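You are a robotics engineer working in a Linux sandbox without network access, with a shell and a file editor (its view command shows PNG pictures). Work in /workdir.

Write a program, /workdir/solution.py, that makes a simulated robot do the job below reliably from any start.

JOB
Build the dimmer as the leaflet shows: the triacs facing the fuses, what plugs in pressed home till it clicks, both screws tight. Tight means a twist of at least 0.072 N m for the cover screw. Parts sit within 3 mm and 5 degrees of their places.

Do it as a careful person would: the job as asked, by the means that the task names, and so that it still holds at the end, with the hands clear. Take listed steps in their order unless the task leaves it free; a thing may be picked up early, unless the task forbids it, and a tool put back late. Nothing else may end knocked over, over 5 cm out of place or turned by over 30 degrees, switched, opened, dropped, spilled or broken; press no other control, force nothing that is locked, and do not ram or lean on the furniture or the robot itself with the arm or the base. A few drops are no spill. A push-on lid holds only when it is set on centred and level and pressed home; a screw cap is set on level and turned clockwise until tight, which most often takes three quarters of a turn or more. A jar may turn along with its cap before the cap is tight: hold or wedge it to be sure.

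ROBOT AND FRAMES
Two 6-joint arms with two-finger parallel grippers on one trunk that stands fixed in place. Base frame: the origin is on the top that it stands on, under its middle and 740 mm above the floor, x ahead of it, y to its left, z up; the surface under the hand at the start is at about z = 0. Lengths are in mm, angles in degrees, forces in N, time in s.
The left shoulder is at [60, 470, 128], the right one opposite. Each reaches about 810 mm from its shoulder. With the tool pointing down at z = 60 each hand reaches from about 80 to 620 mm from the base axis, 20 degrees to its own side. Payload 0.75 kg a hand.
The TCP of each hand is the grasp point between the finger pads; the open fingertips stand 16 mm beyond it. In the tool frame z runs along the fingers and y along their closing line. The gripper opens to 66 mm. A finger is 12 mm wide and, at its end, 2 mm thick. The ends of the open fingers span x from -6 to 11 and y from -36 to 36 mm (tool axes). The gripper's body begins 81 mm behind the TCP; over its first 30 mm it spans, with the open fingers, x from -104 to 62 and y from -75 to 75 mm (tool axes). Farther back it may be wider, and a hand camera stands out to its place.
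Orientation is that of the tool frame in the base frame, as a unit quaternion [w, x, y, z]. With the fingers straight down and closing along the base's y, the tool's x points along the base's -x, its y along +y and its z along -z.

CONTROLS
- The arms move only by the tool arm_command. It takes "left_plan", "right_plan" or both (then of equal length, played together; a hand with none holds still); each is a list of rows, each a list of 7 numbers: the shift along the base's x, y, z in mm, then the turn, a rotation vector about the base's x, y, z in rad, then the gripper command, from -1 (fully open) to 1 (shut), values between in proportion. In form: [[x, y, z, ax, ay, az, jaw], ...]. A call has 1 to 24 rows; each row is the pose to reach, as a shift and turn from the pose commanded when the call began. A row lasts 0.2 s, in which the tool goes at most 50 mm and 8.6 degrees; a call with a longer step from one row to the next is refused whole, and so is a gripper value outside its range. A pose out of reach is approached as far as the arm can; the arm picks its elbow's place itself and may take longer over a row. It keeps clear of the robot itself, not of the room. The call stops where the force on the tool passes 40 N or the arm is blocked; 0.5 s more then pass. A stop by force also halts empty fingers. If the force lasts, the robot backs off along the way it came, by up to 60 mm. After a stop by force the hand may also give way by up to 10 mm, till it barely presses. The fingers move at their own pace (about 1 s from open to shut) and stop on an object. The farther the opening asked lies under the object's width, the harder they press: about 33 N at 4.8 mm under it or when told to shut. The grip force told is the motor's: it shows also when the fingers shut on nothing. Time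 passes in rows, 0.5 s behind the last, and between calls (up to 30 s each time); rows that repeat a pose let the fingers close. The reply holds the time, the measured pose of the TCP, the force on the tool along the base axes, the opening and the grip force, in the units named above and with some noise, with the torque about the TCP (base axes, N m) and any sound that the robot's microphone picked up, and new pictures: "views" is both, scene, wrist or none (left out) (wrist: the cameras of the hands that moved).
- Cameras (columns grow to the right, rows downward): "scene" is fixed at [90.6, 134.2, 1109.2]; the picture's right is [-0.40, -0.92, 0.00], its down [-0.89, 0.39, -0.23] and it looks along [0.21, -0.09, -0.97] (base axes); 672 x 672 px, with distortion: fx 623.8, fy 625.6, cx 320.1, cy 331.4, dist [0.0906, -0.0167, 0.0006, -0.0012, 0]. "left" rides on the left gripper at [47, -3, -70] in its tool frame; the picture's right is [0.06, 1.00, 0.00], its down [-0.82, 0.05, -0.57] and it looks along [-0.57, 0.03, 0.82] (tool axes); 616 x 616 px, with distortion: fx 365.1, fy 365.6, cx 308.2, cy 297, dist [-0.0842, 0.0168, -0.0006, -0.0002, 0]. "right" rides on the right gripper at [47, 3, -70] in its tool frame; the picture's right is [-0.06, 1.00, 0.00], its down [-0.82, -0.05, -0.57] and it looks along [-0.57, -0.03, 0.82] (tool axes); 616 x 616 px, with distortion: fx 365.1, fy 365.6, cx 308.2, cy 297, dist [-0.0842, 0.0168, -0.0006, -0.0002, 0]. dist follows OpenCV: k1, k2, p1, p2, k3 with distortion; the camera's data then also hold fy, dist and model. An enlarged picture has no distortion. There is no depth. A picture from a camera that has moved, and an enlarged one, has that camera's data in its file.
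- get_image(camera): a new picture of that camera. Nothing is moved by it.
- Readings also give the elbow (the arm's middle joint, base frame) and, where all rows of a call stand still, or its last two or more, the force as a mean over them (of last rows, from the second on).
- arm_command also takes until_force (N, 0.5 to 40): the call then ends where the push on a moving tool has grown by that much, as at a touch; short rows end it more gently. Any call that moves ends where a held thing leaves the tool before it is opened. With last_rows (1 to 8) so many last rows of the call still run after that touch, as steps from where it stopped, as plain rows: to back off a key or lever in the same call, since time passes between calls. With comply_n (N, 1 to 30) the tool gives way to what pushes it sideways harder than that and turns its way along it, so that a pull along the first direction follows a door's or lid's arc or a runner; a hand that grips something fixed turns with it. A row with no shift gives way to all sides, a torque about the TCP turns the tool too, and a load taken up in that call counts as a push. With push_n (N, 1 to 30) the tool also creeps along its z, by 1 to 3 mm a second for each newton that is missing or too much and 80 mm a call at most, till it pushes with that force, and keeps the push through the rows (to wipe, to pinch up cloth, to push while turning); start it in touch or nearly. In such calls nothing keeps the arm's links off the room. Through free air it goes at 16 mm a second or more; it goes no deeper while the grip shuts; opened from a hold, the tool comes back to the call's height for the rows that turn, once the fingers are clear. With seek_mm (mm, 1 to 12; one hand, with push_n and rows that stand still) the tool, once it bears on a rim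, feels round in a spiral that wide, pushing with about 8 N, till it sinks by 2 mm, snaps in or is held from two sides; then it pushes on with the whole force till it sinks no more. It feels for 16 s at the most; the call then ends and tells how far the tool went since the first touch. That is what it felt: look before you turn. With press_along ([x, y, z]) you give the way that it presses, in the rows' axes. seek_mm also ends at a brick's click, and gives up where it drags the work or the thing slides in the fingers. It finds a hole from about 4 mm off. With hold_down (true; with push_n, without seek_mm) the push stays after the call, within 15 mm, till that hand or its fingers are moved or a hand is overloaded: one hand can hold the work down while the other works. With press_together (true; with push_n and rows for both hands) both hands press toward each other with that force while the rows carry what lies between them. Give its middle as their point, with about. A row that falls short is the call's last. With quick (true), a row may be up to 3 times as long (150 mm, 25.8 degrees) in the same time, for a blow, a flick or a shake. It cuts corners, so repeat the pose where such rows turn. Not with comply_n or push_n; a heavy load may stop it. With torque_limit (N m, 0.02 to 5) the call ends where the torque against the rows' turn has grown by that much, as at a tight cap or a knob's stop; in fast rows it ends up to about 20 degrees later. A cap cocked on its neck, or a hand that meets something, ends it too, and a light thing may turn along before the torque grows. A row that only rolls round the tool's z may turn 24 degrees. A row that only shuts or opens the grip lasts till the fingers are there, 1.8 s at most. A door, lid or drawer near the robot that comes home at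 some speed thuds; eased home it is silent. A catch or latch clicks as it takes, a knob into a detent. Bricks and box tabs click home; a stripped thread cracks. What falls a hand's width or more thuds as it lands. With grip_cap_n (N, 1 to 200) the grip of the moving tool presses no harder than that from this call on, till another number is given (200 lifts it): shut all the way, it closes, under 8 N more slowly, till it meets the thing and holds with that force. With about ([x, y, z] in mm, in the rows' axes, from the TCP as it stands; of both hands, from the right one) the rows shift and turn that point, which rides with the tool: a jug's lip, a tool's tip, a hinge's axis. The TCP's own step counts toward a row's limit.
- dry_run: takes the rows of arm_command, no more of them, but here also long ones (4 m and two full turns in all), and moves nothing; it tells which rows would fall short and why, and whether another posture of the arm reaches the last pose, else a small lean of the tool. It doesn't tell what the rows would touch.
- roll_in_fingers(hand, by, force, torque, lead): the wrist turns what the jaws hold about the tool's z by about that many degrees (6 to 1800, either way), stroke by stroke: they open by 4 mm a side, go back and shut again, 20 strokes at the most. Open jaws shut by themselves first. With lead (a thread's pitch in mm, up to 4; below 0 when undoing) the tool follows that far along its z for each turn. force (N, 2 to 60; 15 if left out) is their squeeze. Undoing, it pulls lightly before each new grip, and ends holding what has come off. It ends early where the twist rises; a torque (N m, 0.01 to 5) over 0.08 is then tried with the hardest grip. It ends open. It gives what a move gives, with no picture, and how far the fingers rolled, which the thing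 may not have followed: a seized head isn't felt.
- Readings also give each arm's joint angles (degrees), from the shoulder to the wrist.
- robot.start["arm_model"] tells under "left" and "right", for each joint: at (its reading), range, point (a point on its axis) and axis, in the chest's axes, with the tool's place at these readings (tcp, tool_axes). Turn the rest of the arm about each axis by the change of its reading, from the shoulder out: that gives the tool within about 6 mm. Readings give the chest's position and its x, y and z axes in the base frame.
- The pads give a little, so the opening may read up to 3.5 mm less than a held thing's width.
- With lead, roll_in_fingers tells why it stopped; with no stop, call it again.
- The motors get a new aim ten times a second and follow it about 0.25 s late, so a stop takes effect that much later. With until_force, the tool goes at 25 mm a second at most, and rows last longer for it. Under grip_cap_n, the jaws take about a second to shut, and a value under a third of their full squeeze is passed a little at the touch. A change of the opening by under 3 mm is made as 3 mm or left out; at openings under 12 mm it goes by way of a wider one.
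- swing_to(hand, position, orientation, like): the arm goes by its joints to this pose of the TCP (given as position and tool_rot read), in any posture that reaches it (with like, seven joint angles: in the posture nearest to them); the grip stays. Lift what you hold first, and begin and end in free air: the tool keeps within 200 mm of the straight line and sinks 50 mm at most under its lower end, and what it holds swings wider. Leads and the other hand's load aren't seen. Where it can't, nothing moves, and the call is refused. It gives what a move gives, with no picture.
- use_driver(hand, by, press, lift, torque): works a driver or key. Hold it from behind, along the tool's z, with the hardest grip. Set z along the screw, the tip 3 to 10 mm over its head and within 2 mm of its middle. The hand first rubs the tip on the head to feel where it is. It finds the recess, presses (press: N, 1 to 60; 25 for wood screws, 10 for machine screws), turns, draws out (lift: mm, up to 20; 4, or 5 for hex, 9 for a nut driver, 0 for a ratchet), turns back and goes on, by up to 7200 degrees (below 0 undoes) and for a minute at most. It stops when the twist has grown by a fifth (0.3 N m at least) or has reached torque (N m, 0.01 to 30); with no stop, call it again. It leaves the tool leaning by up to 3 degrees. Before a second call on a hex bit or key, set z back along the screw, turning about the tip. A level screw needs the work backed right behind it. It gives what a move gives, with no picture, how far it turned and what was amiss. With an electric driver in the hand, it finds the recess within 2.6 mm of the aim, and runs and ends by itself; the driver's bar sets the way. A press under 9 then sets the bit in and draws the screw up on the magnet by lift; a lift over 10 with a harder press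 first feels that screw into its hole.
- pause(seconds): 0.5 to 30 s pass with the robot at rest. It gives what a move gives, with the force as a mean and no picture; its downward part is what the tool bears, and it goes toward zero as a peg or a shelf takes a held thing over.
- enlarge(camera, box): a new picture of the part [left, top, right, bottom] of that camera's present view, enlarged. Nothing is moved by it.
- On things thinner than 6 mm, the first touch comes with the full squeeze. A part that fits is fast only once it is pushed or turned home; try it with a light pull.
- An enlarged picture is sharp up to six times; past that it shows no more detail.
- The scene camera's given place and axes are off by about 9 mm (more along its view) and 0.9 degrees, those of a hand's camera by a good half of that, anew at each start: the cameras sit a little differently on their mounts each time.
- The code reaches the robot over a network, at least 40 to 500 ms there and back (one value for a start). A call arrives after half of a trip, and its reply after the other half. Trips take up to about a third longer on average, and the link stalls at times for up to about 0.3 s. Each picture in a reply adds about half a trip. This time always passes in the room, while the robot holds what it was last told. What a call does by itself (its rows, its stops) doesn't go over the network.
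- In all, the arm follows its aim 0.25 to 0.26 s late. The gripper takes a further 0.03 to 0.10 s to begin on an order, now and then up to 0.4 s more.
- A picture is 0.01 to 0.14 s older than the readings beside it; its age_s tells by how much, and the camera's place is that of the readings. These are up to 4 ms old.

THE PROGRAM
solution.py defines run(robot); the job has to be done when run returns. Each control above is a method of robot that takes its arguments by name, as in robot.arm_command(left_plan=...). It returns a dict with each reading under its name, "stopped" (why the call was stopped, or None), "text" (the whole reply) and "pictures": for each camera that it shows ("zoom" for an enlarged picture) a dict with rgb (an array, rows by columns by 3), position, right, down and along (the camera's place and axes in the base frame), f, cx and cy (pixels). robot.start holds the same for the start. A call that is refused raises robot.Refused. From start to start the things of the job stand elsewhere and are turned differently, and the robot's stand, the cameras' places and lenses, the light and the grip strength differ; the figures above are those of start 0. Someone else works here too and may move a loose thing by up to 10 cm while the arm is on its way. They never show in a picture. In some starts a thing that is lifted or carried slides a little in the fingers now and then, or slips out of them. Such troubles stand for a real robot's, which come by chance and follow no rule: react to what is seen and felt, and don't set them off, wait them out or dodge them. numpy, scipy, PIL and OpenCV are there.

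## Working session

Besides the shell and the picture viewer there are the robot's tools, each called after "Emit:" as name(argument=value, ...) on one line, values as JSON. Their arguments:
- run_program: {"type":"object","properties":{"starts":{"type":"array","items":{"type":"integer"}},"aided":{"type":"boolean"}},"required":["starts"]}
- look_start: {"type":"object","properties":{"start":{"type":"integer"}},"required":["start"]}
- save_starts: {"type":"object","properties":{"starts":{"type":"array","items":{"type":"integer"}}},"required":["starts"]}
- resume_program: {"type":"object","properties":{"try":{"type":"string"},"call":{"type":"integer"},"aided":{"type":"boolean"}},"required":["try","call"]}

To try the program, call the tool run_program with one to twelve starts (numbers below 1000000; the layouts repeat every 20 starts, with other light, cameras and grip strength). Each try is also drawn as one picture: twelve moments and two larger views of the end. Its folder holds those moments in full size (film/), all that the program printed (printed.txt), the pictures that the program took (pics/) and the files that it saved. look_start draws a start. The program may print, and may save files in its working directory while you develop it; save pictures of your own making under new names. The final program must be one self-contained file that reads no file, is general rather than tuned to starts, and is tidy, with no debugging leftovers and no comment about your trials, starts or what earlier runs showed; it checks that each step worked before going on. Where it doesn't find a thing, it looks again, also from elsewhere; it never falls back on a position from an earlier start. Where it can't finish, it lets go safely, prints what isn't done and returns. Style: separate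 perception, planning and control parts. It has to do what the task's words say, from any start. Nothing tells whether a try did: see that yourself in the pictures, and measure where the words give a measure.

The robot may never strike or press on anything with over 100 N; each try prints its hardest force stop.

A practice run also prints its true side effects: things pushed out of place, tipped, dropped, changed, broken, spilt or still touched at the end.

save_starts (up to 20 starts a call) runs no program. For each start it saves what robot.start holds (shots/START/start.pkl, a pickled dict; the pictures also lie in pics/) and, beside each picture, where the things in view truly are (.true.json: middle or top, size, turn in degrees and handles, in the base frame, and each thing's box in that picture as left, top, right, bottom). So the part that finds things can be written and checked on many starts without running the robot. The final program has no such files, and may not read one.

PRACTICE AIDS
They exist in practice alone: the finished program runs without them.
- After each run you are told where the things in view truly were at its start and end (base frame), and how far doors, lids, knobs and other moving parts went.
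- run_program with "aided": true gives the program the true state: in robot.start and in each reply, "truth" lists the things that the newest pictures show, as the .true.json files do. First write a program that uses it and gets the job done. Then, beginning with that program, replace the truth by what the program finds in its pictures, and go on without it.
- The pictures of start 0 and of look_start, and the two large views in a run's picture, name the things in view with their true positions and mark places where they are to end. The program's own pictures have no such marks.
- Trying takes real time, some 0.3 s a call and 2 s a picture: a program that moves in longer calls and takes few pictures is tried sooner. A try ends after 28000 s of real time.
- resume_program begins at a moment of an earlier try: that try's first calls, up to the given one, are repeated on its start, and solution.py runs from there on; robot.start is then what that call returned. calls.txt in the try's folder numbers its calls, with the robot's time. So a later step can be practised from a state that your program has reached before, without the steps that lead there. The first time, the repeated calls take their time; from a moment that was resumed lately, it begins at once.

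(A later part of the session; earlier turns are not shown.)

View /tmp/a.png

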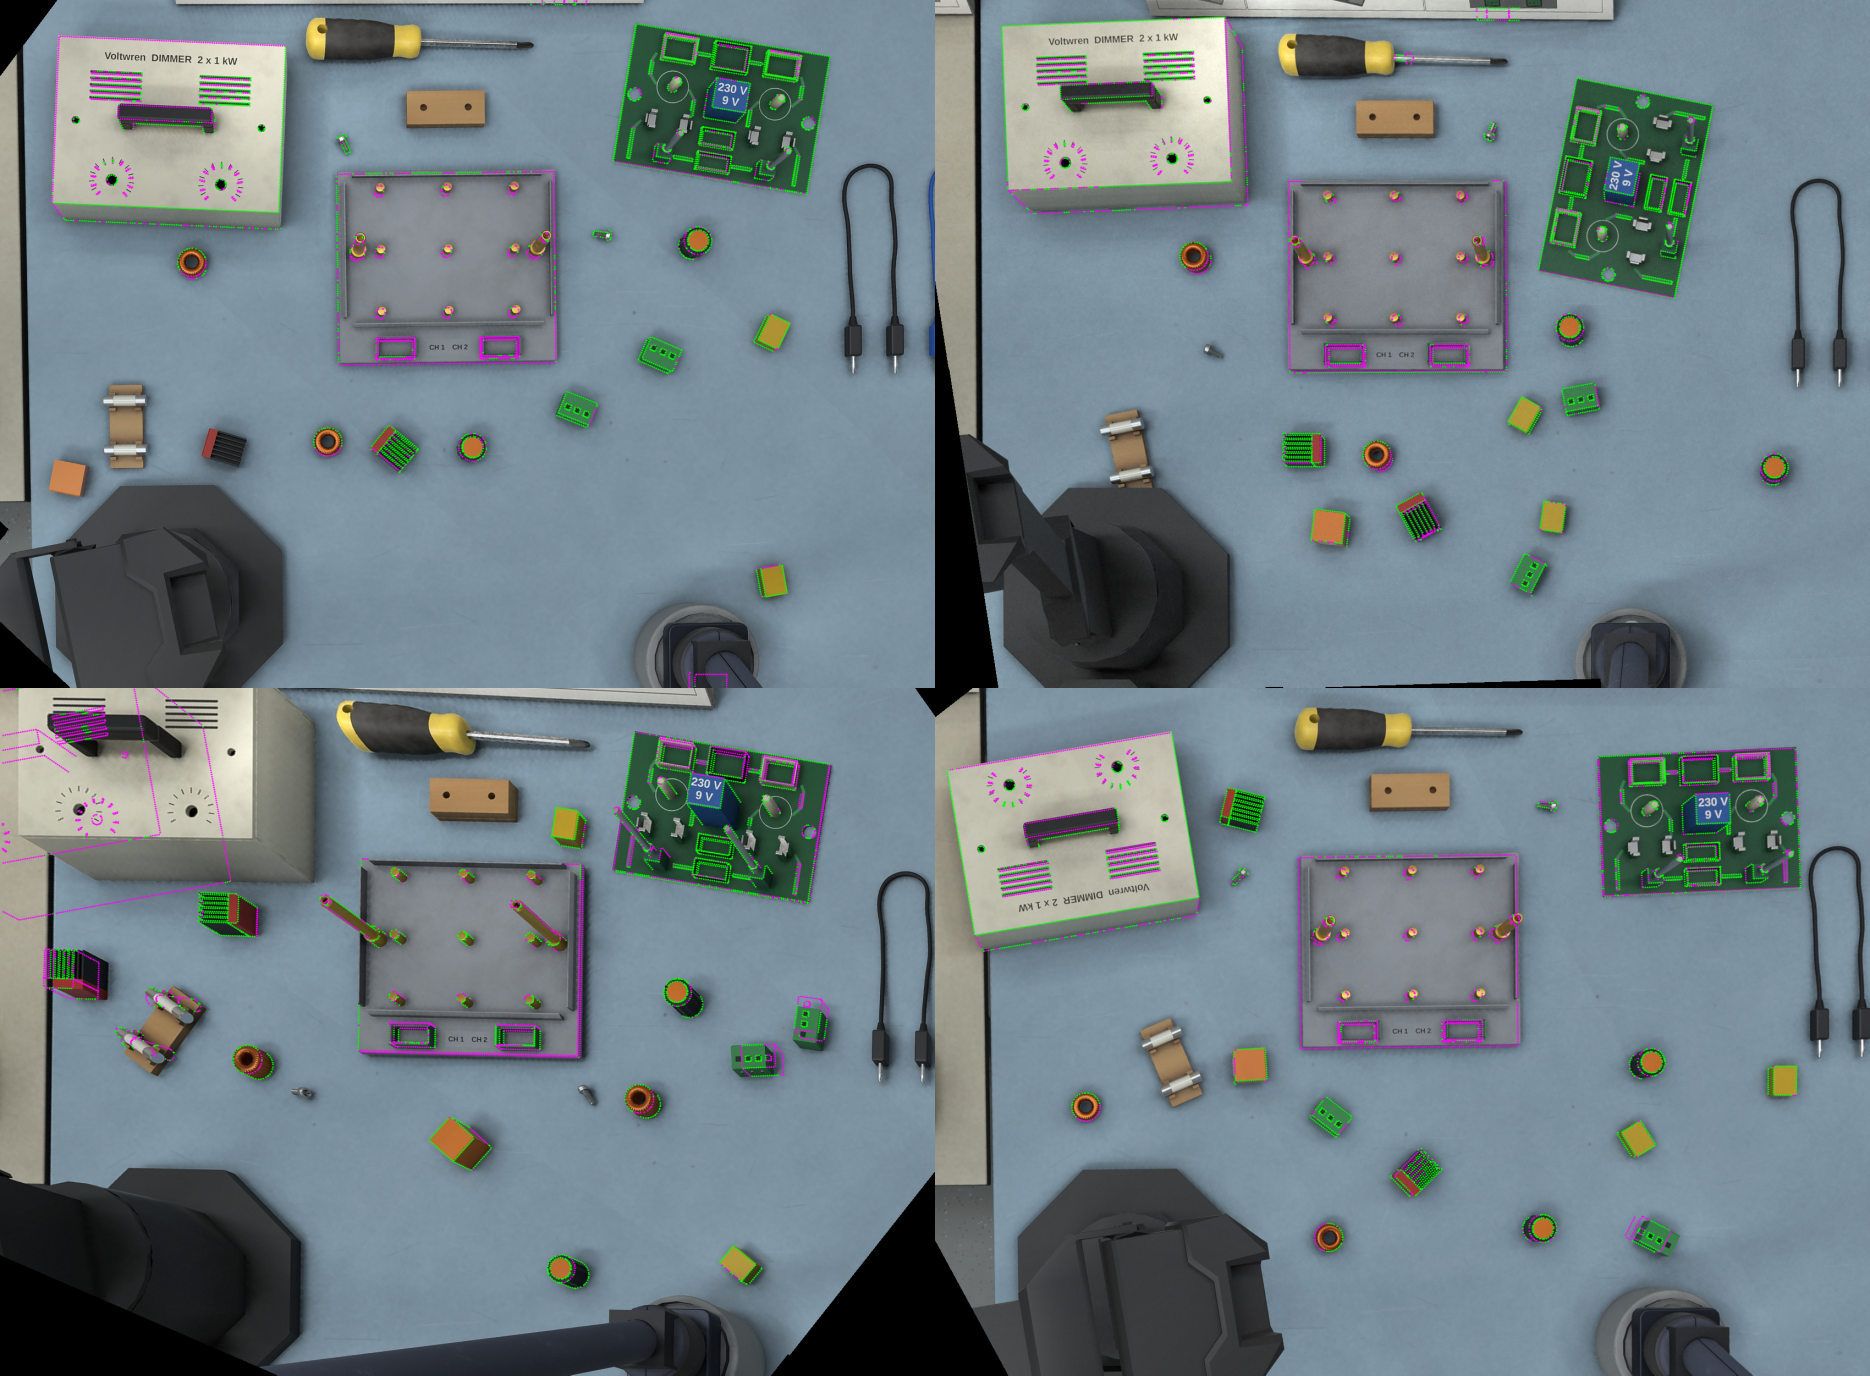

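```bash
cd /workdir && ls -la . src exp runs | head -100 && wc -l src/*.py exp/*.py
```

```text
.:
total 136
drwxr-xr-x  8 agent agent  4096 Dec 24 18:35 .
drwxr-xr-x 22 root  root   4096 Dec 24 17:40 ..
-rw-r--r--  1 agent agent 46744 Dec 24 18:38 all_src.py
-rwxr-xr-x  1 agent agent   228 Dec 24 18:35 build
drwxr-xr-x  2 agent agent  4096 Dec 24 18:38 exp
-rw-r--r--  1 agent agent   623 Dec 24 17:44 mosaic.py
drwxr-xr-x  2 agent agent  4096 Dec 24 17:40 pics
-rwxr-xr-x  1 agent agent    79 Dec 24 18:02 py
drwxr-xr-x 26 agent agent  4096 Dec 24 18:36 runs
drwxr-xr-x 22 agent agent  4096 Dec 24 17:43 shots
-rw-r--r--  1 agent agent 40723 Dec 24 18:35 solution.py
drwxr-xr-x  2 agent agent  4096 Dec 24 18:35 src
drwxr-xr-x  3 agent agent  4096 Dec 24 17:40 start0

exp:
total 68
drwxr-xr-x 2 agent agent 4096 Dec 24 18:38 .
drwxr-xr-x 8 agent agent 4096 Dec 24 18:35 ..
-rw-r--r-- 1 agent agent 7407 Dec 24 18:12 bundle.py
-rw-r--r-- 1 agent agent 2141 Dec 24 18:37 dev.py
-rw-r--r-- 1 agent agent  626 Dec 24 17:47 e1.py
-rw-r--r-- 1 agent agent  557 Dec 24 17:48 e2.py
-rw-r--r-- 1 agent agent 1505 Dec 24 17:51 e3.py
-rw-r--r-- 1 agent agent 1543 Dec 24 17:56 e4.py
-rw-r--r-- 1 agent agent  671 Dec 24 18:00 e5.py
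-rw-r--r-- 1 agent agent  834 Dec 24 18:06 e6.py
-rw-r--r-- 1 agent agent 1034 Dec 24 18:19 e7.py
-rw-r--r-- 1 agent agent  729 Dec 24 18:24 e8.py
-rw-r--r-- 1 agent agent  602 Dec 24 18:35 e9.py
-rw-r--r-- 1 agent agent 4075 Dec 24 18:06 lib0.py
-rw-r--r-- 1 agent agent 1873 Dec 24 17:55 plan.py
-rw-r--r-- 1 agent agent 1251 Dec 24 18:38 t_detect.py

runs:
total 104
drwxr-xr-x 26 agent agent 4096 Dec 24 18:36 .
drwxr-xr-x  8 agent agent 4096 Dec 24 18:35 ..
drwxr-xr-x  4 agent agent 4096 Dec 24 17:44 002_start0
drwxr-xr-x  4 agent agent 4096 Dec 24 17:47 003_start0
drwxr-xr-x  4 agent agent 4096 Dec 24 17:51 004_start0
drwxr-xr-x  4 agent agent 4096 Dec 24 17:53 005_start0
drwxr-xr-x  4 agent agent 4096 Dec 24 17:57 006_start0
drwxr-xr-x  4 agent agent 4096 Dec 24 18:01 007_start0
drwxr-xr-x  4 agent agent 4096 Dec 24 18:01 007_start2
drwxr-xr-x  4 agent agent 4096 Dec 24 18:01 007_start9
drwxr-xr-x  4 agent agent 4096 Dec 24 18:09 008_start0
drwxr-xr-x  4 agent agent 4096 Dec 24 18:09 008_start2
drwxr-xr-x  4 agent agent 4096 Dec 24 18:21 009_start0
drwxr-xr-x  4 agent agent 4096 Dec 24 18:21 009_start20
drwxr-xr-x  4 agent agent 4096 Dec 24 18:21 009_start40
drwxr-xr-x  4 agent agent 4096 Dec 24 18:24 010_start20
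drwxr-xr-x  4 agent agent 4096 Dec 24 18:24 010_start40
drwxr-xr-x  4 agent agent 4096 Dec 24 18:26 011_start20
drwxr-xr-x  4 agent agent 4096 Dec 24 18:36 012_start1
drwxr-xr-x  4 agent agent 4096 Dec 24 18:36 012_start12
drwxr-xr-x  4 agent agent 4096 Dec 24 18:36 012_start13
drwxr-xr-x  4 agent agent 4096 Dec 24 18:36 012_start14
drwxr-xr-x  4 agent agent 4096 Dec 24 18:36 012_start18
drwxr-xr-x  4 agent agent 4096 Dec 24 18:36 012_start2
drwxr-xr-x  4 agent agent 4096 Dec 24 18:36 012_start3
drwxr-xr-x  4 agent agent 4096 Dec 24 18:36 012_start8

src:
total 68
drwxr-xr-x 2 agent agent  4096 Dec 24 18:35 .
drwxr-xr-x 8 agent agent  4096 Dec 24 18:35 ..
-rw-r--r-- 1 agent agent  2984 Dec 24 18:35 a_geometry.py
-rw-r--r-- 1 agent agent  5549 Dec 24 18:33 b_solids.py
-rw-r--r-- 1 agent agent  8420 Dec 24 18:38 c_models.py
-rw-r--r-- 1 agent agent  2481 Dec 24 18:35 d_kinematics.py
-rw-r--r-- 1 agent agent 11983 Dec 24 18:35 e_fitting.py
-rw-r--r-- 1 agent agent  9142 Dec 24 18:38 f_finding.py
-rw-r--r-- 1 agent agent  6185 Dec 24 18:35 j_arm.py
  117 src/a_geometry.py
  114 src/b_solids.py
  143 src/c_models.py
   51 src/d_kinematics.py
  218 src/e_fitting.py
  157 src/f_finding.py
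  140 src/j_arm.py
  109 exp/bundle.py
   33 exp/dev.py
   10 exp/e1.py
   13 exp/e2.py
   30 exp/e3.py
   30 exp/e4.py
   13 exp/e5.py
   14 exp/e6.py
   22 exp/e7.py
   14 exp/e8.py
    9 exp/e9.py
   83 exp/lib0.py
   31 exp/plan.py
   17 exp/t_detect.py
 1368 total
```

```bash
cd /workdir && cat src/a_geometry.py src/b_solids.py src/c_models.py
```

```text
import copy
import itertools
import math

import cv2
import numpy as np
from scipy.optimize import least_squares
from scipy.spatial import ConvexHull
from scipy.spatial.transform import Rotation


# ======================================================================================
# Geometry: poses are 4x4 matrices, lengths mm, angles degrees unless named otherwise
# ======================================================================================

UP = np.array([0.0, 0.0, 1.0])


def shift(x=0.0, y=0.0, z=0.0):
    pose = np.eye(4)
    pose[:3, 3] = x, y, z
    return pose


def _turn(i, j, degrees):
    pose = np.eye(4)
    c, s = math.cos(math.radians(degrees)), math.sin(math.radians(degrees))
    pose[i, i], pose[i, j], pose[j, i], pose[j, j] = c, -s, s, c
    return pose


def rot_x(degrees):
    return _turn(1, 2, degrees)


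def rot_y(degrees):
    return _turn(2, 0, degrees)


def rot_z(degrees):
    return _turn(0, 1, degrees)


def frame(rotation, position):
    pose = np.eye(4)
    pose[:3, :3], pose[:3, 3] = rotation, position
    return pose


def inverse(pose):
    return frame(pose[:3, :3].T, -pose[:3, :3].T @ pose[:3, 3])


def apply(pose, points):
    return np.asarray(points, float) @ pose[:3, :3].T + pose[:3, 3]


def from_twist(twist):
    """Pose from a shift (mm) and a rotation vector (rad)."""
    return frame(cv2.Rodrigues(np.array(twist[3:], float))[0], twist[:3])


def to_twist(pose):
    return np.r_[pose[:3, 3], Rotation.from_matrix(pose[:3, :3]).as_rotvec()]


def moved(pose, offset):
    """The pose shifted along the axes of its parent frame."""
    return shift(*offset) @ pose


def turned(pose, rotation, pivot):
    """The pose turned about a point, both given in its parent frame."""
    return shift(*pivot) @ rotation @ shift(*-np.asarray(pivot, float)) @ pose


def blend(a, b, share):
    turn = Rotation.from_matrix(b[:3, :3] @ a[:3, :3].T).as_rotvec()
    return frame(cv2.Rodrigues(turn * share)[0] @ a[:3, :3], a[:3, 3] + share * (b[:3, 3] - a[:3, 3]))


def gap(a, b):
    """Distance and angle between two poses."""
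    twist = to_twist(inverse(a) @ b)
    return norm(twist[:3]), math.degrees(norm(twist[3:]))


def norm(vector):
    return float(np.linalg.norm(vector))


def unit(vector):
    return np.asarray(vector, float) / (norm(vector) + 1e-12)


def angle_between(a, b):
    return math.degrees(math.acos(np.clip(unit(a) @ unit(b), -1.0, 1.0)))


def heading(vector):
    return math.degrees(math.atan2(vector[1], vector[0]))


def wrap(degrees):
    return (degrees + 180.0) % 360.0 - 180.0


def aligning(a, b):
    """The smallest rotation that takes direction a to direction b."""
    axis = unit(np.cross(unit(a), unit(b)))
    return from_twist(np.r_[0, 0, 0, axis * math.radians(angle_between(a, b))])


def spread(mm, degrees):
    """Standard deviations of a pose as a twist; each argument is one number or three."""
    return np.r_[np.ones(3) * mm, np.radians(np.ones(3) * degrees)]


# ======================================================================================
# Shapes: every thing is a union of coloured convex solids
# ======================================================================================

class Solid:
    """A convex solid with its face planes and edges.

    `fit` says whether its edges are exact enough to measure a pose by, `solid` whether it is an obstacle,
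    `shiny` whether it mirrors its surroundings, so that its brightness can't be foreseen.
    """

    def __init__(self, points, colour=(0, 0, 0), fit=True, solid=True, shiny=False):
        self.points = np.asarray(points, float)
        self.colour, self.fit, self.solid, self.shiny = np.array(colour, float), fit, solid, shiny
        hull = ConvexHull(self.points)
        _, first = np.unique(np.round(hull.equations, 5) + 0.0, axis=0, return_index=True)
        self.planes = hull.equations[first]
        self.centre = (self.points.min(0) + self.points.max(0)) / 2
        self.radius = np.linalg.norm(self.points - self.centre, axis=1).max()
        edges = []
        for i, others in enumerate(hull.neighbors):
            for k, j in enumerate(others):
                a, b = hull.equations[i, :3], hull.equations[j, :3]
                if i < j and a @ b < 1 - 1e-7:
                    p, q = self.points[np.delete(hull.simplices[i], k)]
                    edges.append(np.r_[p, q, a, b, a @ b < 0.82])
        self.edges = np.array(edges)

    def placed(self, pose):
        return Solid(apply(pose, self.points), self.colour, self.fit, self.solid, self.shiny)

    def skin(self, spacing):
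        """Points about evenly spread over the surface, its corners and edges included."""
        points = []
        for a, b, c in self.points[ConvexHull(self.points).simplices]:
            n = math.ceil(max(norm(b - a), norm(c - a), norm(c - b)) / spacing)
            i, j = np.triu_indices(n + 1)
            points.append(a + (b - a) * (i / n)[:, None] + (c - a) * ((n - j) / n)[:, None])
        points = np.vstack([self.points, *points])
        _, first = np.unique(np.floor(points / (0.8 * spacing)), axis=0, return_index=True)
        return points[np.union1d(first, np.arange(len(self.points)))]


def slab(levels, colour, x=0.0, y=0.0, **options):
    """A solid of rectangular section; each level is (z, length along x, width along y)."""
    return Solid([(x + i * a / 2, y + j * b / 2, z) for z, a, b in levels for i in (-1, 1) for j in (-1, 1)],
                 colour, **options)


def box(length, width, bottom, top, colour, x=0.0, y=0.0, **options):
    return slab([(bottom, length, width), (top, length, width)], colour, x, y, **options)


def lathe(levels, colour, x=0.0, y=0.0, sides=24, **options):
    """A solid of revolution about z; each level is (z, radius)."""
    turns = np.arange(sides) * 2 * math.pi / sides
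    return Solid([(x + r * math.cos(t), y + r * math.sin(t), z) for z, r in levels for t in turns],
                 colour, **options)


def rod(radius, bottom, top, colour, x=0.0, y=0.0, **options):
    return lathe([(bottom, radius), (top, radius)], colour, x, y, **options)


def stripe(a, b, width, z, colour):
    """A printed line from a to b on a level face."""
    a, b = np.array(a, float), np.array(b, float)
    side = unit([a[1] - b[1], b[0] - a[0]]) * width / 2
    return Solid([(*(p + s * side), z + h) for p in (a, b) for s in (-1, 1) for h in (-0.02, 0.02)],
                 colour, solid=False)


def socket(length, width, bottom, height, colour, x, y):
    """Four walls with flared lips round an opening."""
    profile = [(0, 0), (1.9, 0), (1.9, height), (1.6, height), (0, height - 2)]
    walls = []
    for s in (-1, 1):
        walls.append([(x + e * (length / 2 + 1.9), y + s * (width / 2 + u), bottom + h)
                      for u, h in profile for e in (-1, 1)])
        walls.append([(x + s * (length / 2 + u), y + e * (width / 2 + 1.9), bottom + h)
                      for u, h in profile for e in (-1, 1)])
    return [Solid(wall, colour) for wall in walls]


def cast(origin, rays, scene):
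    """Depth, colour, shine and owner (index into the scene, -1 for none) of what each unit ray meets first.

    The scene is a list of (solids, pose).
    """
    depth = np.full(len(rays), np.inf)
    colour = np.tile(np.array(TABLE, float), (len(rays), 1))
    shiny, owner = np.zeros(len(rays), bool), np.full(len(rays), -1)
    for index, (solids, pose) in enumerate(scene):
        start, ways = apply(inverse(pose), origin), rays @ pose[:3, :3]
        for solid in solids:
            to_centre = solid.centre - start
            along = ways @ to_centre
            near = np.flatnonzero(to_centre @ to_centre - along ** 2 < solid.radius ** 2)
            if not len(near):
                continue
            height = solid.planes[:, :3] @ start + solid.planes[:, 3]
            slope = ways[near] @ solid.planes[:, :3].T
            slope[np.abs(slope) < 1e-9] = 1e-9
            reach = -height / slope
            entries = np.where(slope < 0, reach, -np.inf)
            face = entries.argmax(1)
            enter = entries.max(1)
            hit = (enter < np.where(slope > 0, reach, np.inf).min(1)) & (enter > 0) & (enter < depth[near])
            rise = solid.planes[face[hit], :3] @ pose[2, :3]
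            depth[near[hit]], shiny[near[hit]], owner[near[hit]] = enter[hit], solid.shiny, index
            colour[near[hit]] = solid.colour * (0.62 + 0.38 * np.clip(rise, -0.4, 1.0))[:, None]
    return depth, colour, shiny, owner

# ======================================================================================
# The dimmer: its parts, and where the leaflet puts them (x right, y back, z up as assembled)
# ======================================================================================

TABLE, BLACK, GREY, STEEL = (122, 143, 157), (30, 30, 32), (128, 126, 128), (160, 158, 156)
WHITE, IVORY, BEIGE, CARD = (205, 202, 196), (185, 175, 150), (185, 178, 155), (176, 132, 84)
RED, ORANGE, COPPER, BRASS = (165, 48, 42), (205, 112, 45), (160, 84, 36), (200, 155, 55)
YELLOW, GREEN, PCB, TRACE, BLUE = (185, 155, 45), (60, 130, 72), (48, 96, 58), (66, 135, 80), (45, 85, 155)

PLATE_TOP = 7.5
BOARD_BOTTOM = PLATE_TOP + 8.0
BOARD_THICKNESS = 1.6
COVER_HEIGHT = 55.0
SIDES = (-1, 1)


class Kind:
    """A sort of thing.

    keys: colours that give it away in a picture, each with the point about which that colour shows.
    ups: the directions of its own frame that can point up when it rests, the usual one first.
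    turns: how many turns about its z leave it looking the same (0: any); flips: whether it has no top end.
    pinch: the point to take it by; spans: its width there along each own axis that the fingers may close along.
    """

    def __init__(self, name, solids, keys=(), ups=((0, 0, 1),), turns=1, flips=False, pinch=(0, 0, 0), spans=None):
        self.name, self.solids, self.keys, self.turns, self.flips = name, solids, keys, turns, flips
        self.pinch, self.spans = np.array(pinch, float), spans
        self.corners = np.vstack([solid.points for solid in solids])
        self.corners = self.corners[ConvexHull(self.corners).vertices]
        self.radius = np.linalg.norm(self.corners, axis=1).max()
        self.patch = 0.3 * float(np.median(np.ptp(self.corners, axis=0))) + 0.2 * self.radius
        self.rests = [self.resting(rot_x(180) if up[2] == -1 else aligning(up, UP)) for up in ups]
        count = turns or 48
        self.symmetries = [rot_z(360 * k / count) @ rot_x(flip) for k in range(count) for flip in (0, 180)[:1 + flips]]
        self.skin = np.vstack([solid.skin(max(3.0, self.radius / 16)) for solid in solids if solid.solid])

    def resting(self, pose, level=0.0):
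        """The pose lowered or raised until the thing stands on the level."""
        return moved(pose, (level - apply(pose, self.corners)[:, 2].min()) * UP)


def base_shape():
    solids = [box(196, 172, PLATE_TOP - 3, PLATE_TOP, GREY, 0, -14), box(190, 166, 0, PLATE_TOP - 3, BLACK, 0, -14, fit=False)]
    for s in SIDES:
        solids += [box(170, 3, PLATE_TOP - 1, PLATE_TOP + 7, GREY, 0, s * 67.5, fit=False),
                   box(3, 120, PLATE_TOP - 1, PLATE_TOP + 7, GREY, s * 93.5, 0, fit=False),
                   lathe([(PLATE_TOP, 4.5), (PLATE_TOP + 50.5, 4.5), (PLATE_TOP + 52, 3.3)], BRASS, s * 80),
                   rod(6.8, PLATE_TOP - 1, BOARD_BOTTOM, BRASS, s * 80),
                   *socket(30.8, 14.7, PLATE_TOP, 6.5, GREEN, s * 47, -86.6)]
    return solids + [rod(4, PLATE_TOP - 1, BOARD_BOTTOM, BRASS, x, y) for x in (-60, 0, 60) for y in (-55, 0, 55)]


def board_shape():
    top = BOARD_THICKNESS
    solids = [box(178, 126, 0, top, PCB), box(30, 26.5, 1, 27.2, BLUE, 0, 3), *socket(28.7, 20.6, top, 5, BLACK, 0, 46),
              *socket(26.7, 11.6, top, 4, BLACK, 0, -28), *socket(26.7, 11.6, top, 4, BLACK, 0, -50)]
    for s in SIDES:
        x = s * 47
        solids += [*socket(26.6, 18.6, top, 5.3, IVORY, x, 46),
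                   lathe([(1, 4.5), (14.7, 4.5), (17.7, 3)], IVORY, x, 12),
                   box(13.6, 13.6, 1, 14.2, (45, 85, 65), x, -50), rod(4, 1, 21, STEEL, x, -50), rod(3, 1, 62, STEEL, x, -50),
                   rod(6, top - 0.02, top + 0.02, TABLE, s * 80, solid=False)]
        for a, b in (((26, -12), (26, 4)), ((69, 20), (69, 33)), ((76, -58), (76, -30)),
                     ((18, 46), (30, 46)), ((18, -50), (36, -50))):
            solids.append(stripe((s * a[0], a[1]), (s * b[0], b[1]), 2.7, top, TRACE))
        for end in SIDES:
            solids += [box(6, 16, 1, 15, STEEL, x + end * 14.5, -20, fit=False),
                       box(1.5, 8, 1, 13, STEEL, x + end * 20.6, -20, fit=False)]
    return solids


def cover_shape():
    top = COVER_HEIGHT
    solids = [box(196, 144, 0, top, BEIGE), box(78.5, 12, 71.5, 81, BLACK)]
    for s in SIDES:
        solids += [box(8.5, 12, top - 1, 72, BLACK, s * 35), rod(2.6, top - 0.02, top + 0.02, BLACK, s * 80, solid=False),
                   rod(4.3, top - 0.02, top + 0.02, BLACK, s * 47, -50, solid=False)]
        solids += [stripe((s * 25.2, y), (s * 68.8, y), 2.3, top, BLACK) for y in 20.2 + 5.5 * np.arange(5)]
        for angle in range(-45, 226, 27):
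            a, b = apply(shift(s * 47, -50) @ rot_z(angle), [(14.5, 0, 0), (18.5, 0, 0)])[:, :2]
            solids.append(stripe(a, b, 0.9, top, BLACK))
    return solids


def plug(length, width, height, colour, top=None):
    """A block about its middle, chamfered at the foot."""
    foot = -height / 2
    return slab([(foot, length - 2.4, width - 2.4), (foot + 1.2, length, width),
                 (-foot if top is None else top, length, width)], colour)


def triac_shape():
    fins = [box(1.5, 12, -9, 17, BLACK, x, 3) for x in np.linspace(-12.25, 12.25, 7)]
    stubs = [box(1.5, 4, -9, 17, BLACK, s * x, -7) for s in SIDES for x in (8.2, 12.25)]
    return [plug(26, 18, 34, RED, -9), box(26, 2.4, -9, 17, BLACK, 0, -4), *fins, *stubs]


def terminal_shape():
    windows = [box(4.8, 0.4, -0.2, 4.6, BLACK, x, -7, solid=False) for x in (-9, 0, 9)]
    return [plug(30, 14, 21, GREEN), *windows]


FACES = ((0, 1, 0), (0, -1, 0), (0, 0, 1), (1, 0, 0), (-1, 0, 0), (0, 0, -1))

BASE = Kind("base", base_shape(), [(GREY, (0, -14, PLATE_TOP))])
BOARD = Kind("board", board_shape(), [(PCB, (0, 0, 1))], pinch=(0, 3, 15), spans=(30, 26.5, None))
COVER = Kind("cover", cover_shape(), [(BEIGE, (0, 0, 45))], pinch=(0, 0, 73), spans=(None, 12, None))
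FUSE = Kind("fuse", [rod(4.8, -10, 10, WHITE), *(rod(5, *sorted((s * 10, s * 19)), STEEL, shiny=True) for s in SIDES)],
            [(WHITE, (0, 0, 0))], [(1, 0, 0)], 0, True, spans=(9.6, 9.6, None))
CHOKE = Kind("choke", [lathe([(-6.5, 10.8), (-4.8, 12.7), (4.8, 12.7), (6.5, 10.8)], COPPER)],
             [(COPPER, (0, 0, 0))], [(0, 0, 1), (1, 0, 0)], 0, True, spans=(25.4, 25.4, None))
CAPACITOR = Kind("capacitor", [plug(26, 11, 20, YELLOW)],
                 [(YELLOW, (0, 0, 0))], [FACES[k] for k in (0, 2, 3, 5)], 2, pinch=(0, 0, 2), spans=(26, 11, None))
RELAY = Kind("relay", [plug(28, 20, 28, ORANGE)],
             [(ORANGE, (0, 0, 0))], [FACES[k] for k in (0, 2, 3, 5)], 2, pinch=(0, 0, 2), spans=(28, 20, None))
TRIAC = Kind("triac", triac_shape(), [(RED, (0, 0, -13))], FACES, pinch=(0, 0, 2), spans=(26, 18, None))
TERMINAL = Kind("terminal block", terminal_shape(),
                [(GREEN, (0, 0, 0))], [FACES[k] for k in (1, 0, 2, 3, 4, 5)], pinch=(0, 0, 3.5), spans=(30, 14, None))
SCREW = Kind("screw", [lathe([(0, 4.5), (2.6, 4.5), (4, 3.2)], STEEL, shiny=True), rod(2.2, -12, 0, STEEL, shiny=True)],
             [(STEEL, (0, 0, -2))], [(0.978, 0, 0.208), (0, 0, -1)], 0, pinch=(0, 0, 1.4), spans=(9, 9, None))
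KNOB = Kind("knob", [lathe([(-9, 12.4), (8, 12.4), (9, 11.6)], BLACK), rod(9.5, 8.9, 9.1, ORANGE, solid=False)],
            [(ORANGE, (0, 0, 9)), (BLACK, (0, 0, 0))], [(0, 0, 1), (1, 0, 0), (0, 0, -1)], 0, spans=(24.6, 24.6, None))


def finger_shape(opening):
    """Both fingers in the tool's frame: the wedges and the heels behind them."""
    solids = []
    for s in SIDES:
        wedge = [(x, y, 16) for x in (-2.9, 7.1) for y in (0, 1.5)] + [(x, y, -36) for x in (-21.3, 17.8) for y in (5.1, 24.2)]
        heel = [(x, y, z) for z, xs in ((-33, (-20, 17)), (-42, (-27, 27)), (-65, (-22, 22))) for x in xs for y in (5, 25)]
        for points, exact in ((wedge, True), (heel, False)):
            solids.append(Solid([(x, s * (opening / 2 + y), z) for x, y, z in points], (38, 38, 38), fit=exact))
    return solids


def hand_shape():
    """The gripper behind its fingers: rail, motor and wrist, hand camera, and the bracket opposite it."""
    bracket = [(-25, -108), (-50, -103), (-88, -88), (-104, -96), (-104, -118), (-70, -135), (-25, -128)]
    return [box(48, 150, -92, -65, BLACK), box(56, 64, -225, -92, BLACK), box(42, 16, -88, -68, BLACK, 42),
            Solid([(x, y, z) for x, z in bracket for y in (-24, 24)])]
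```

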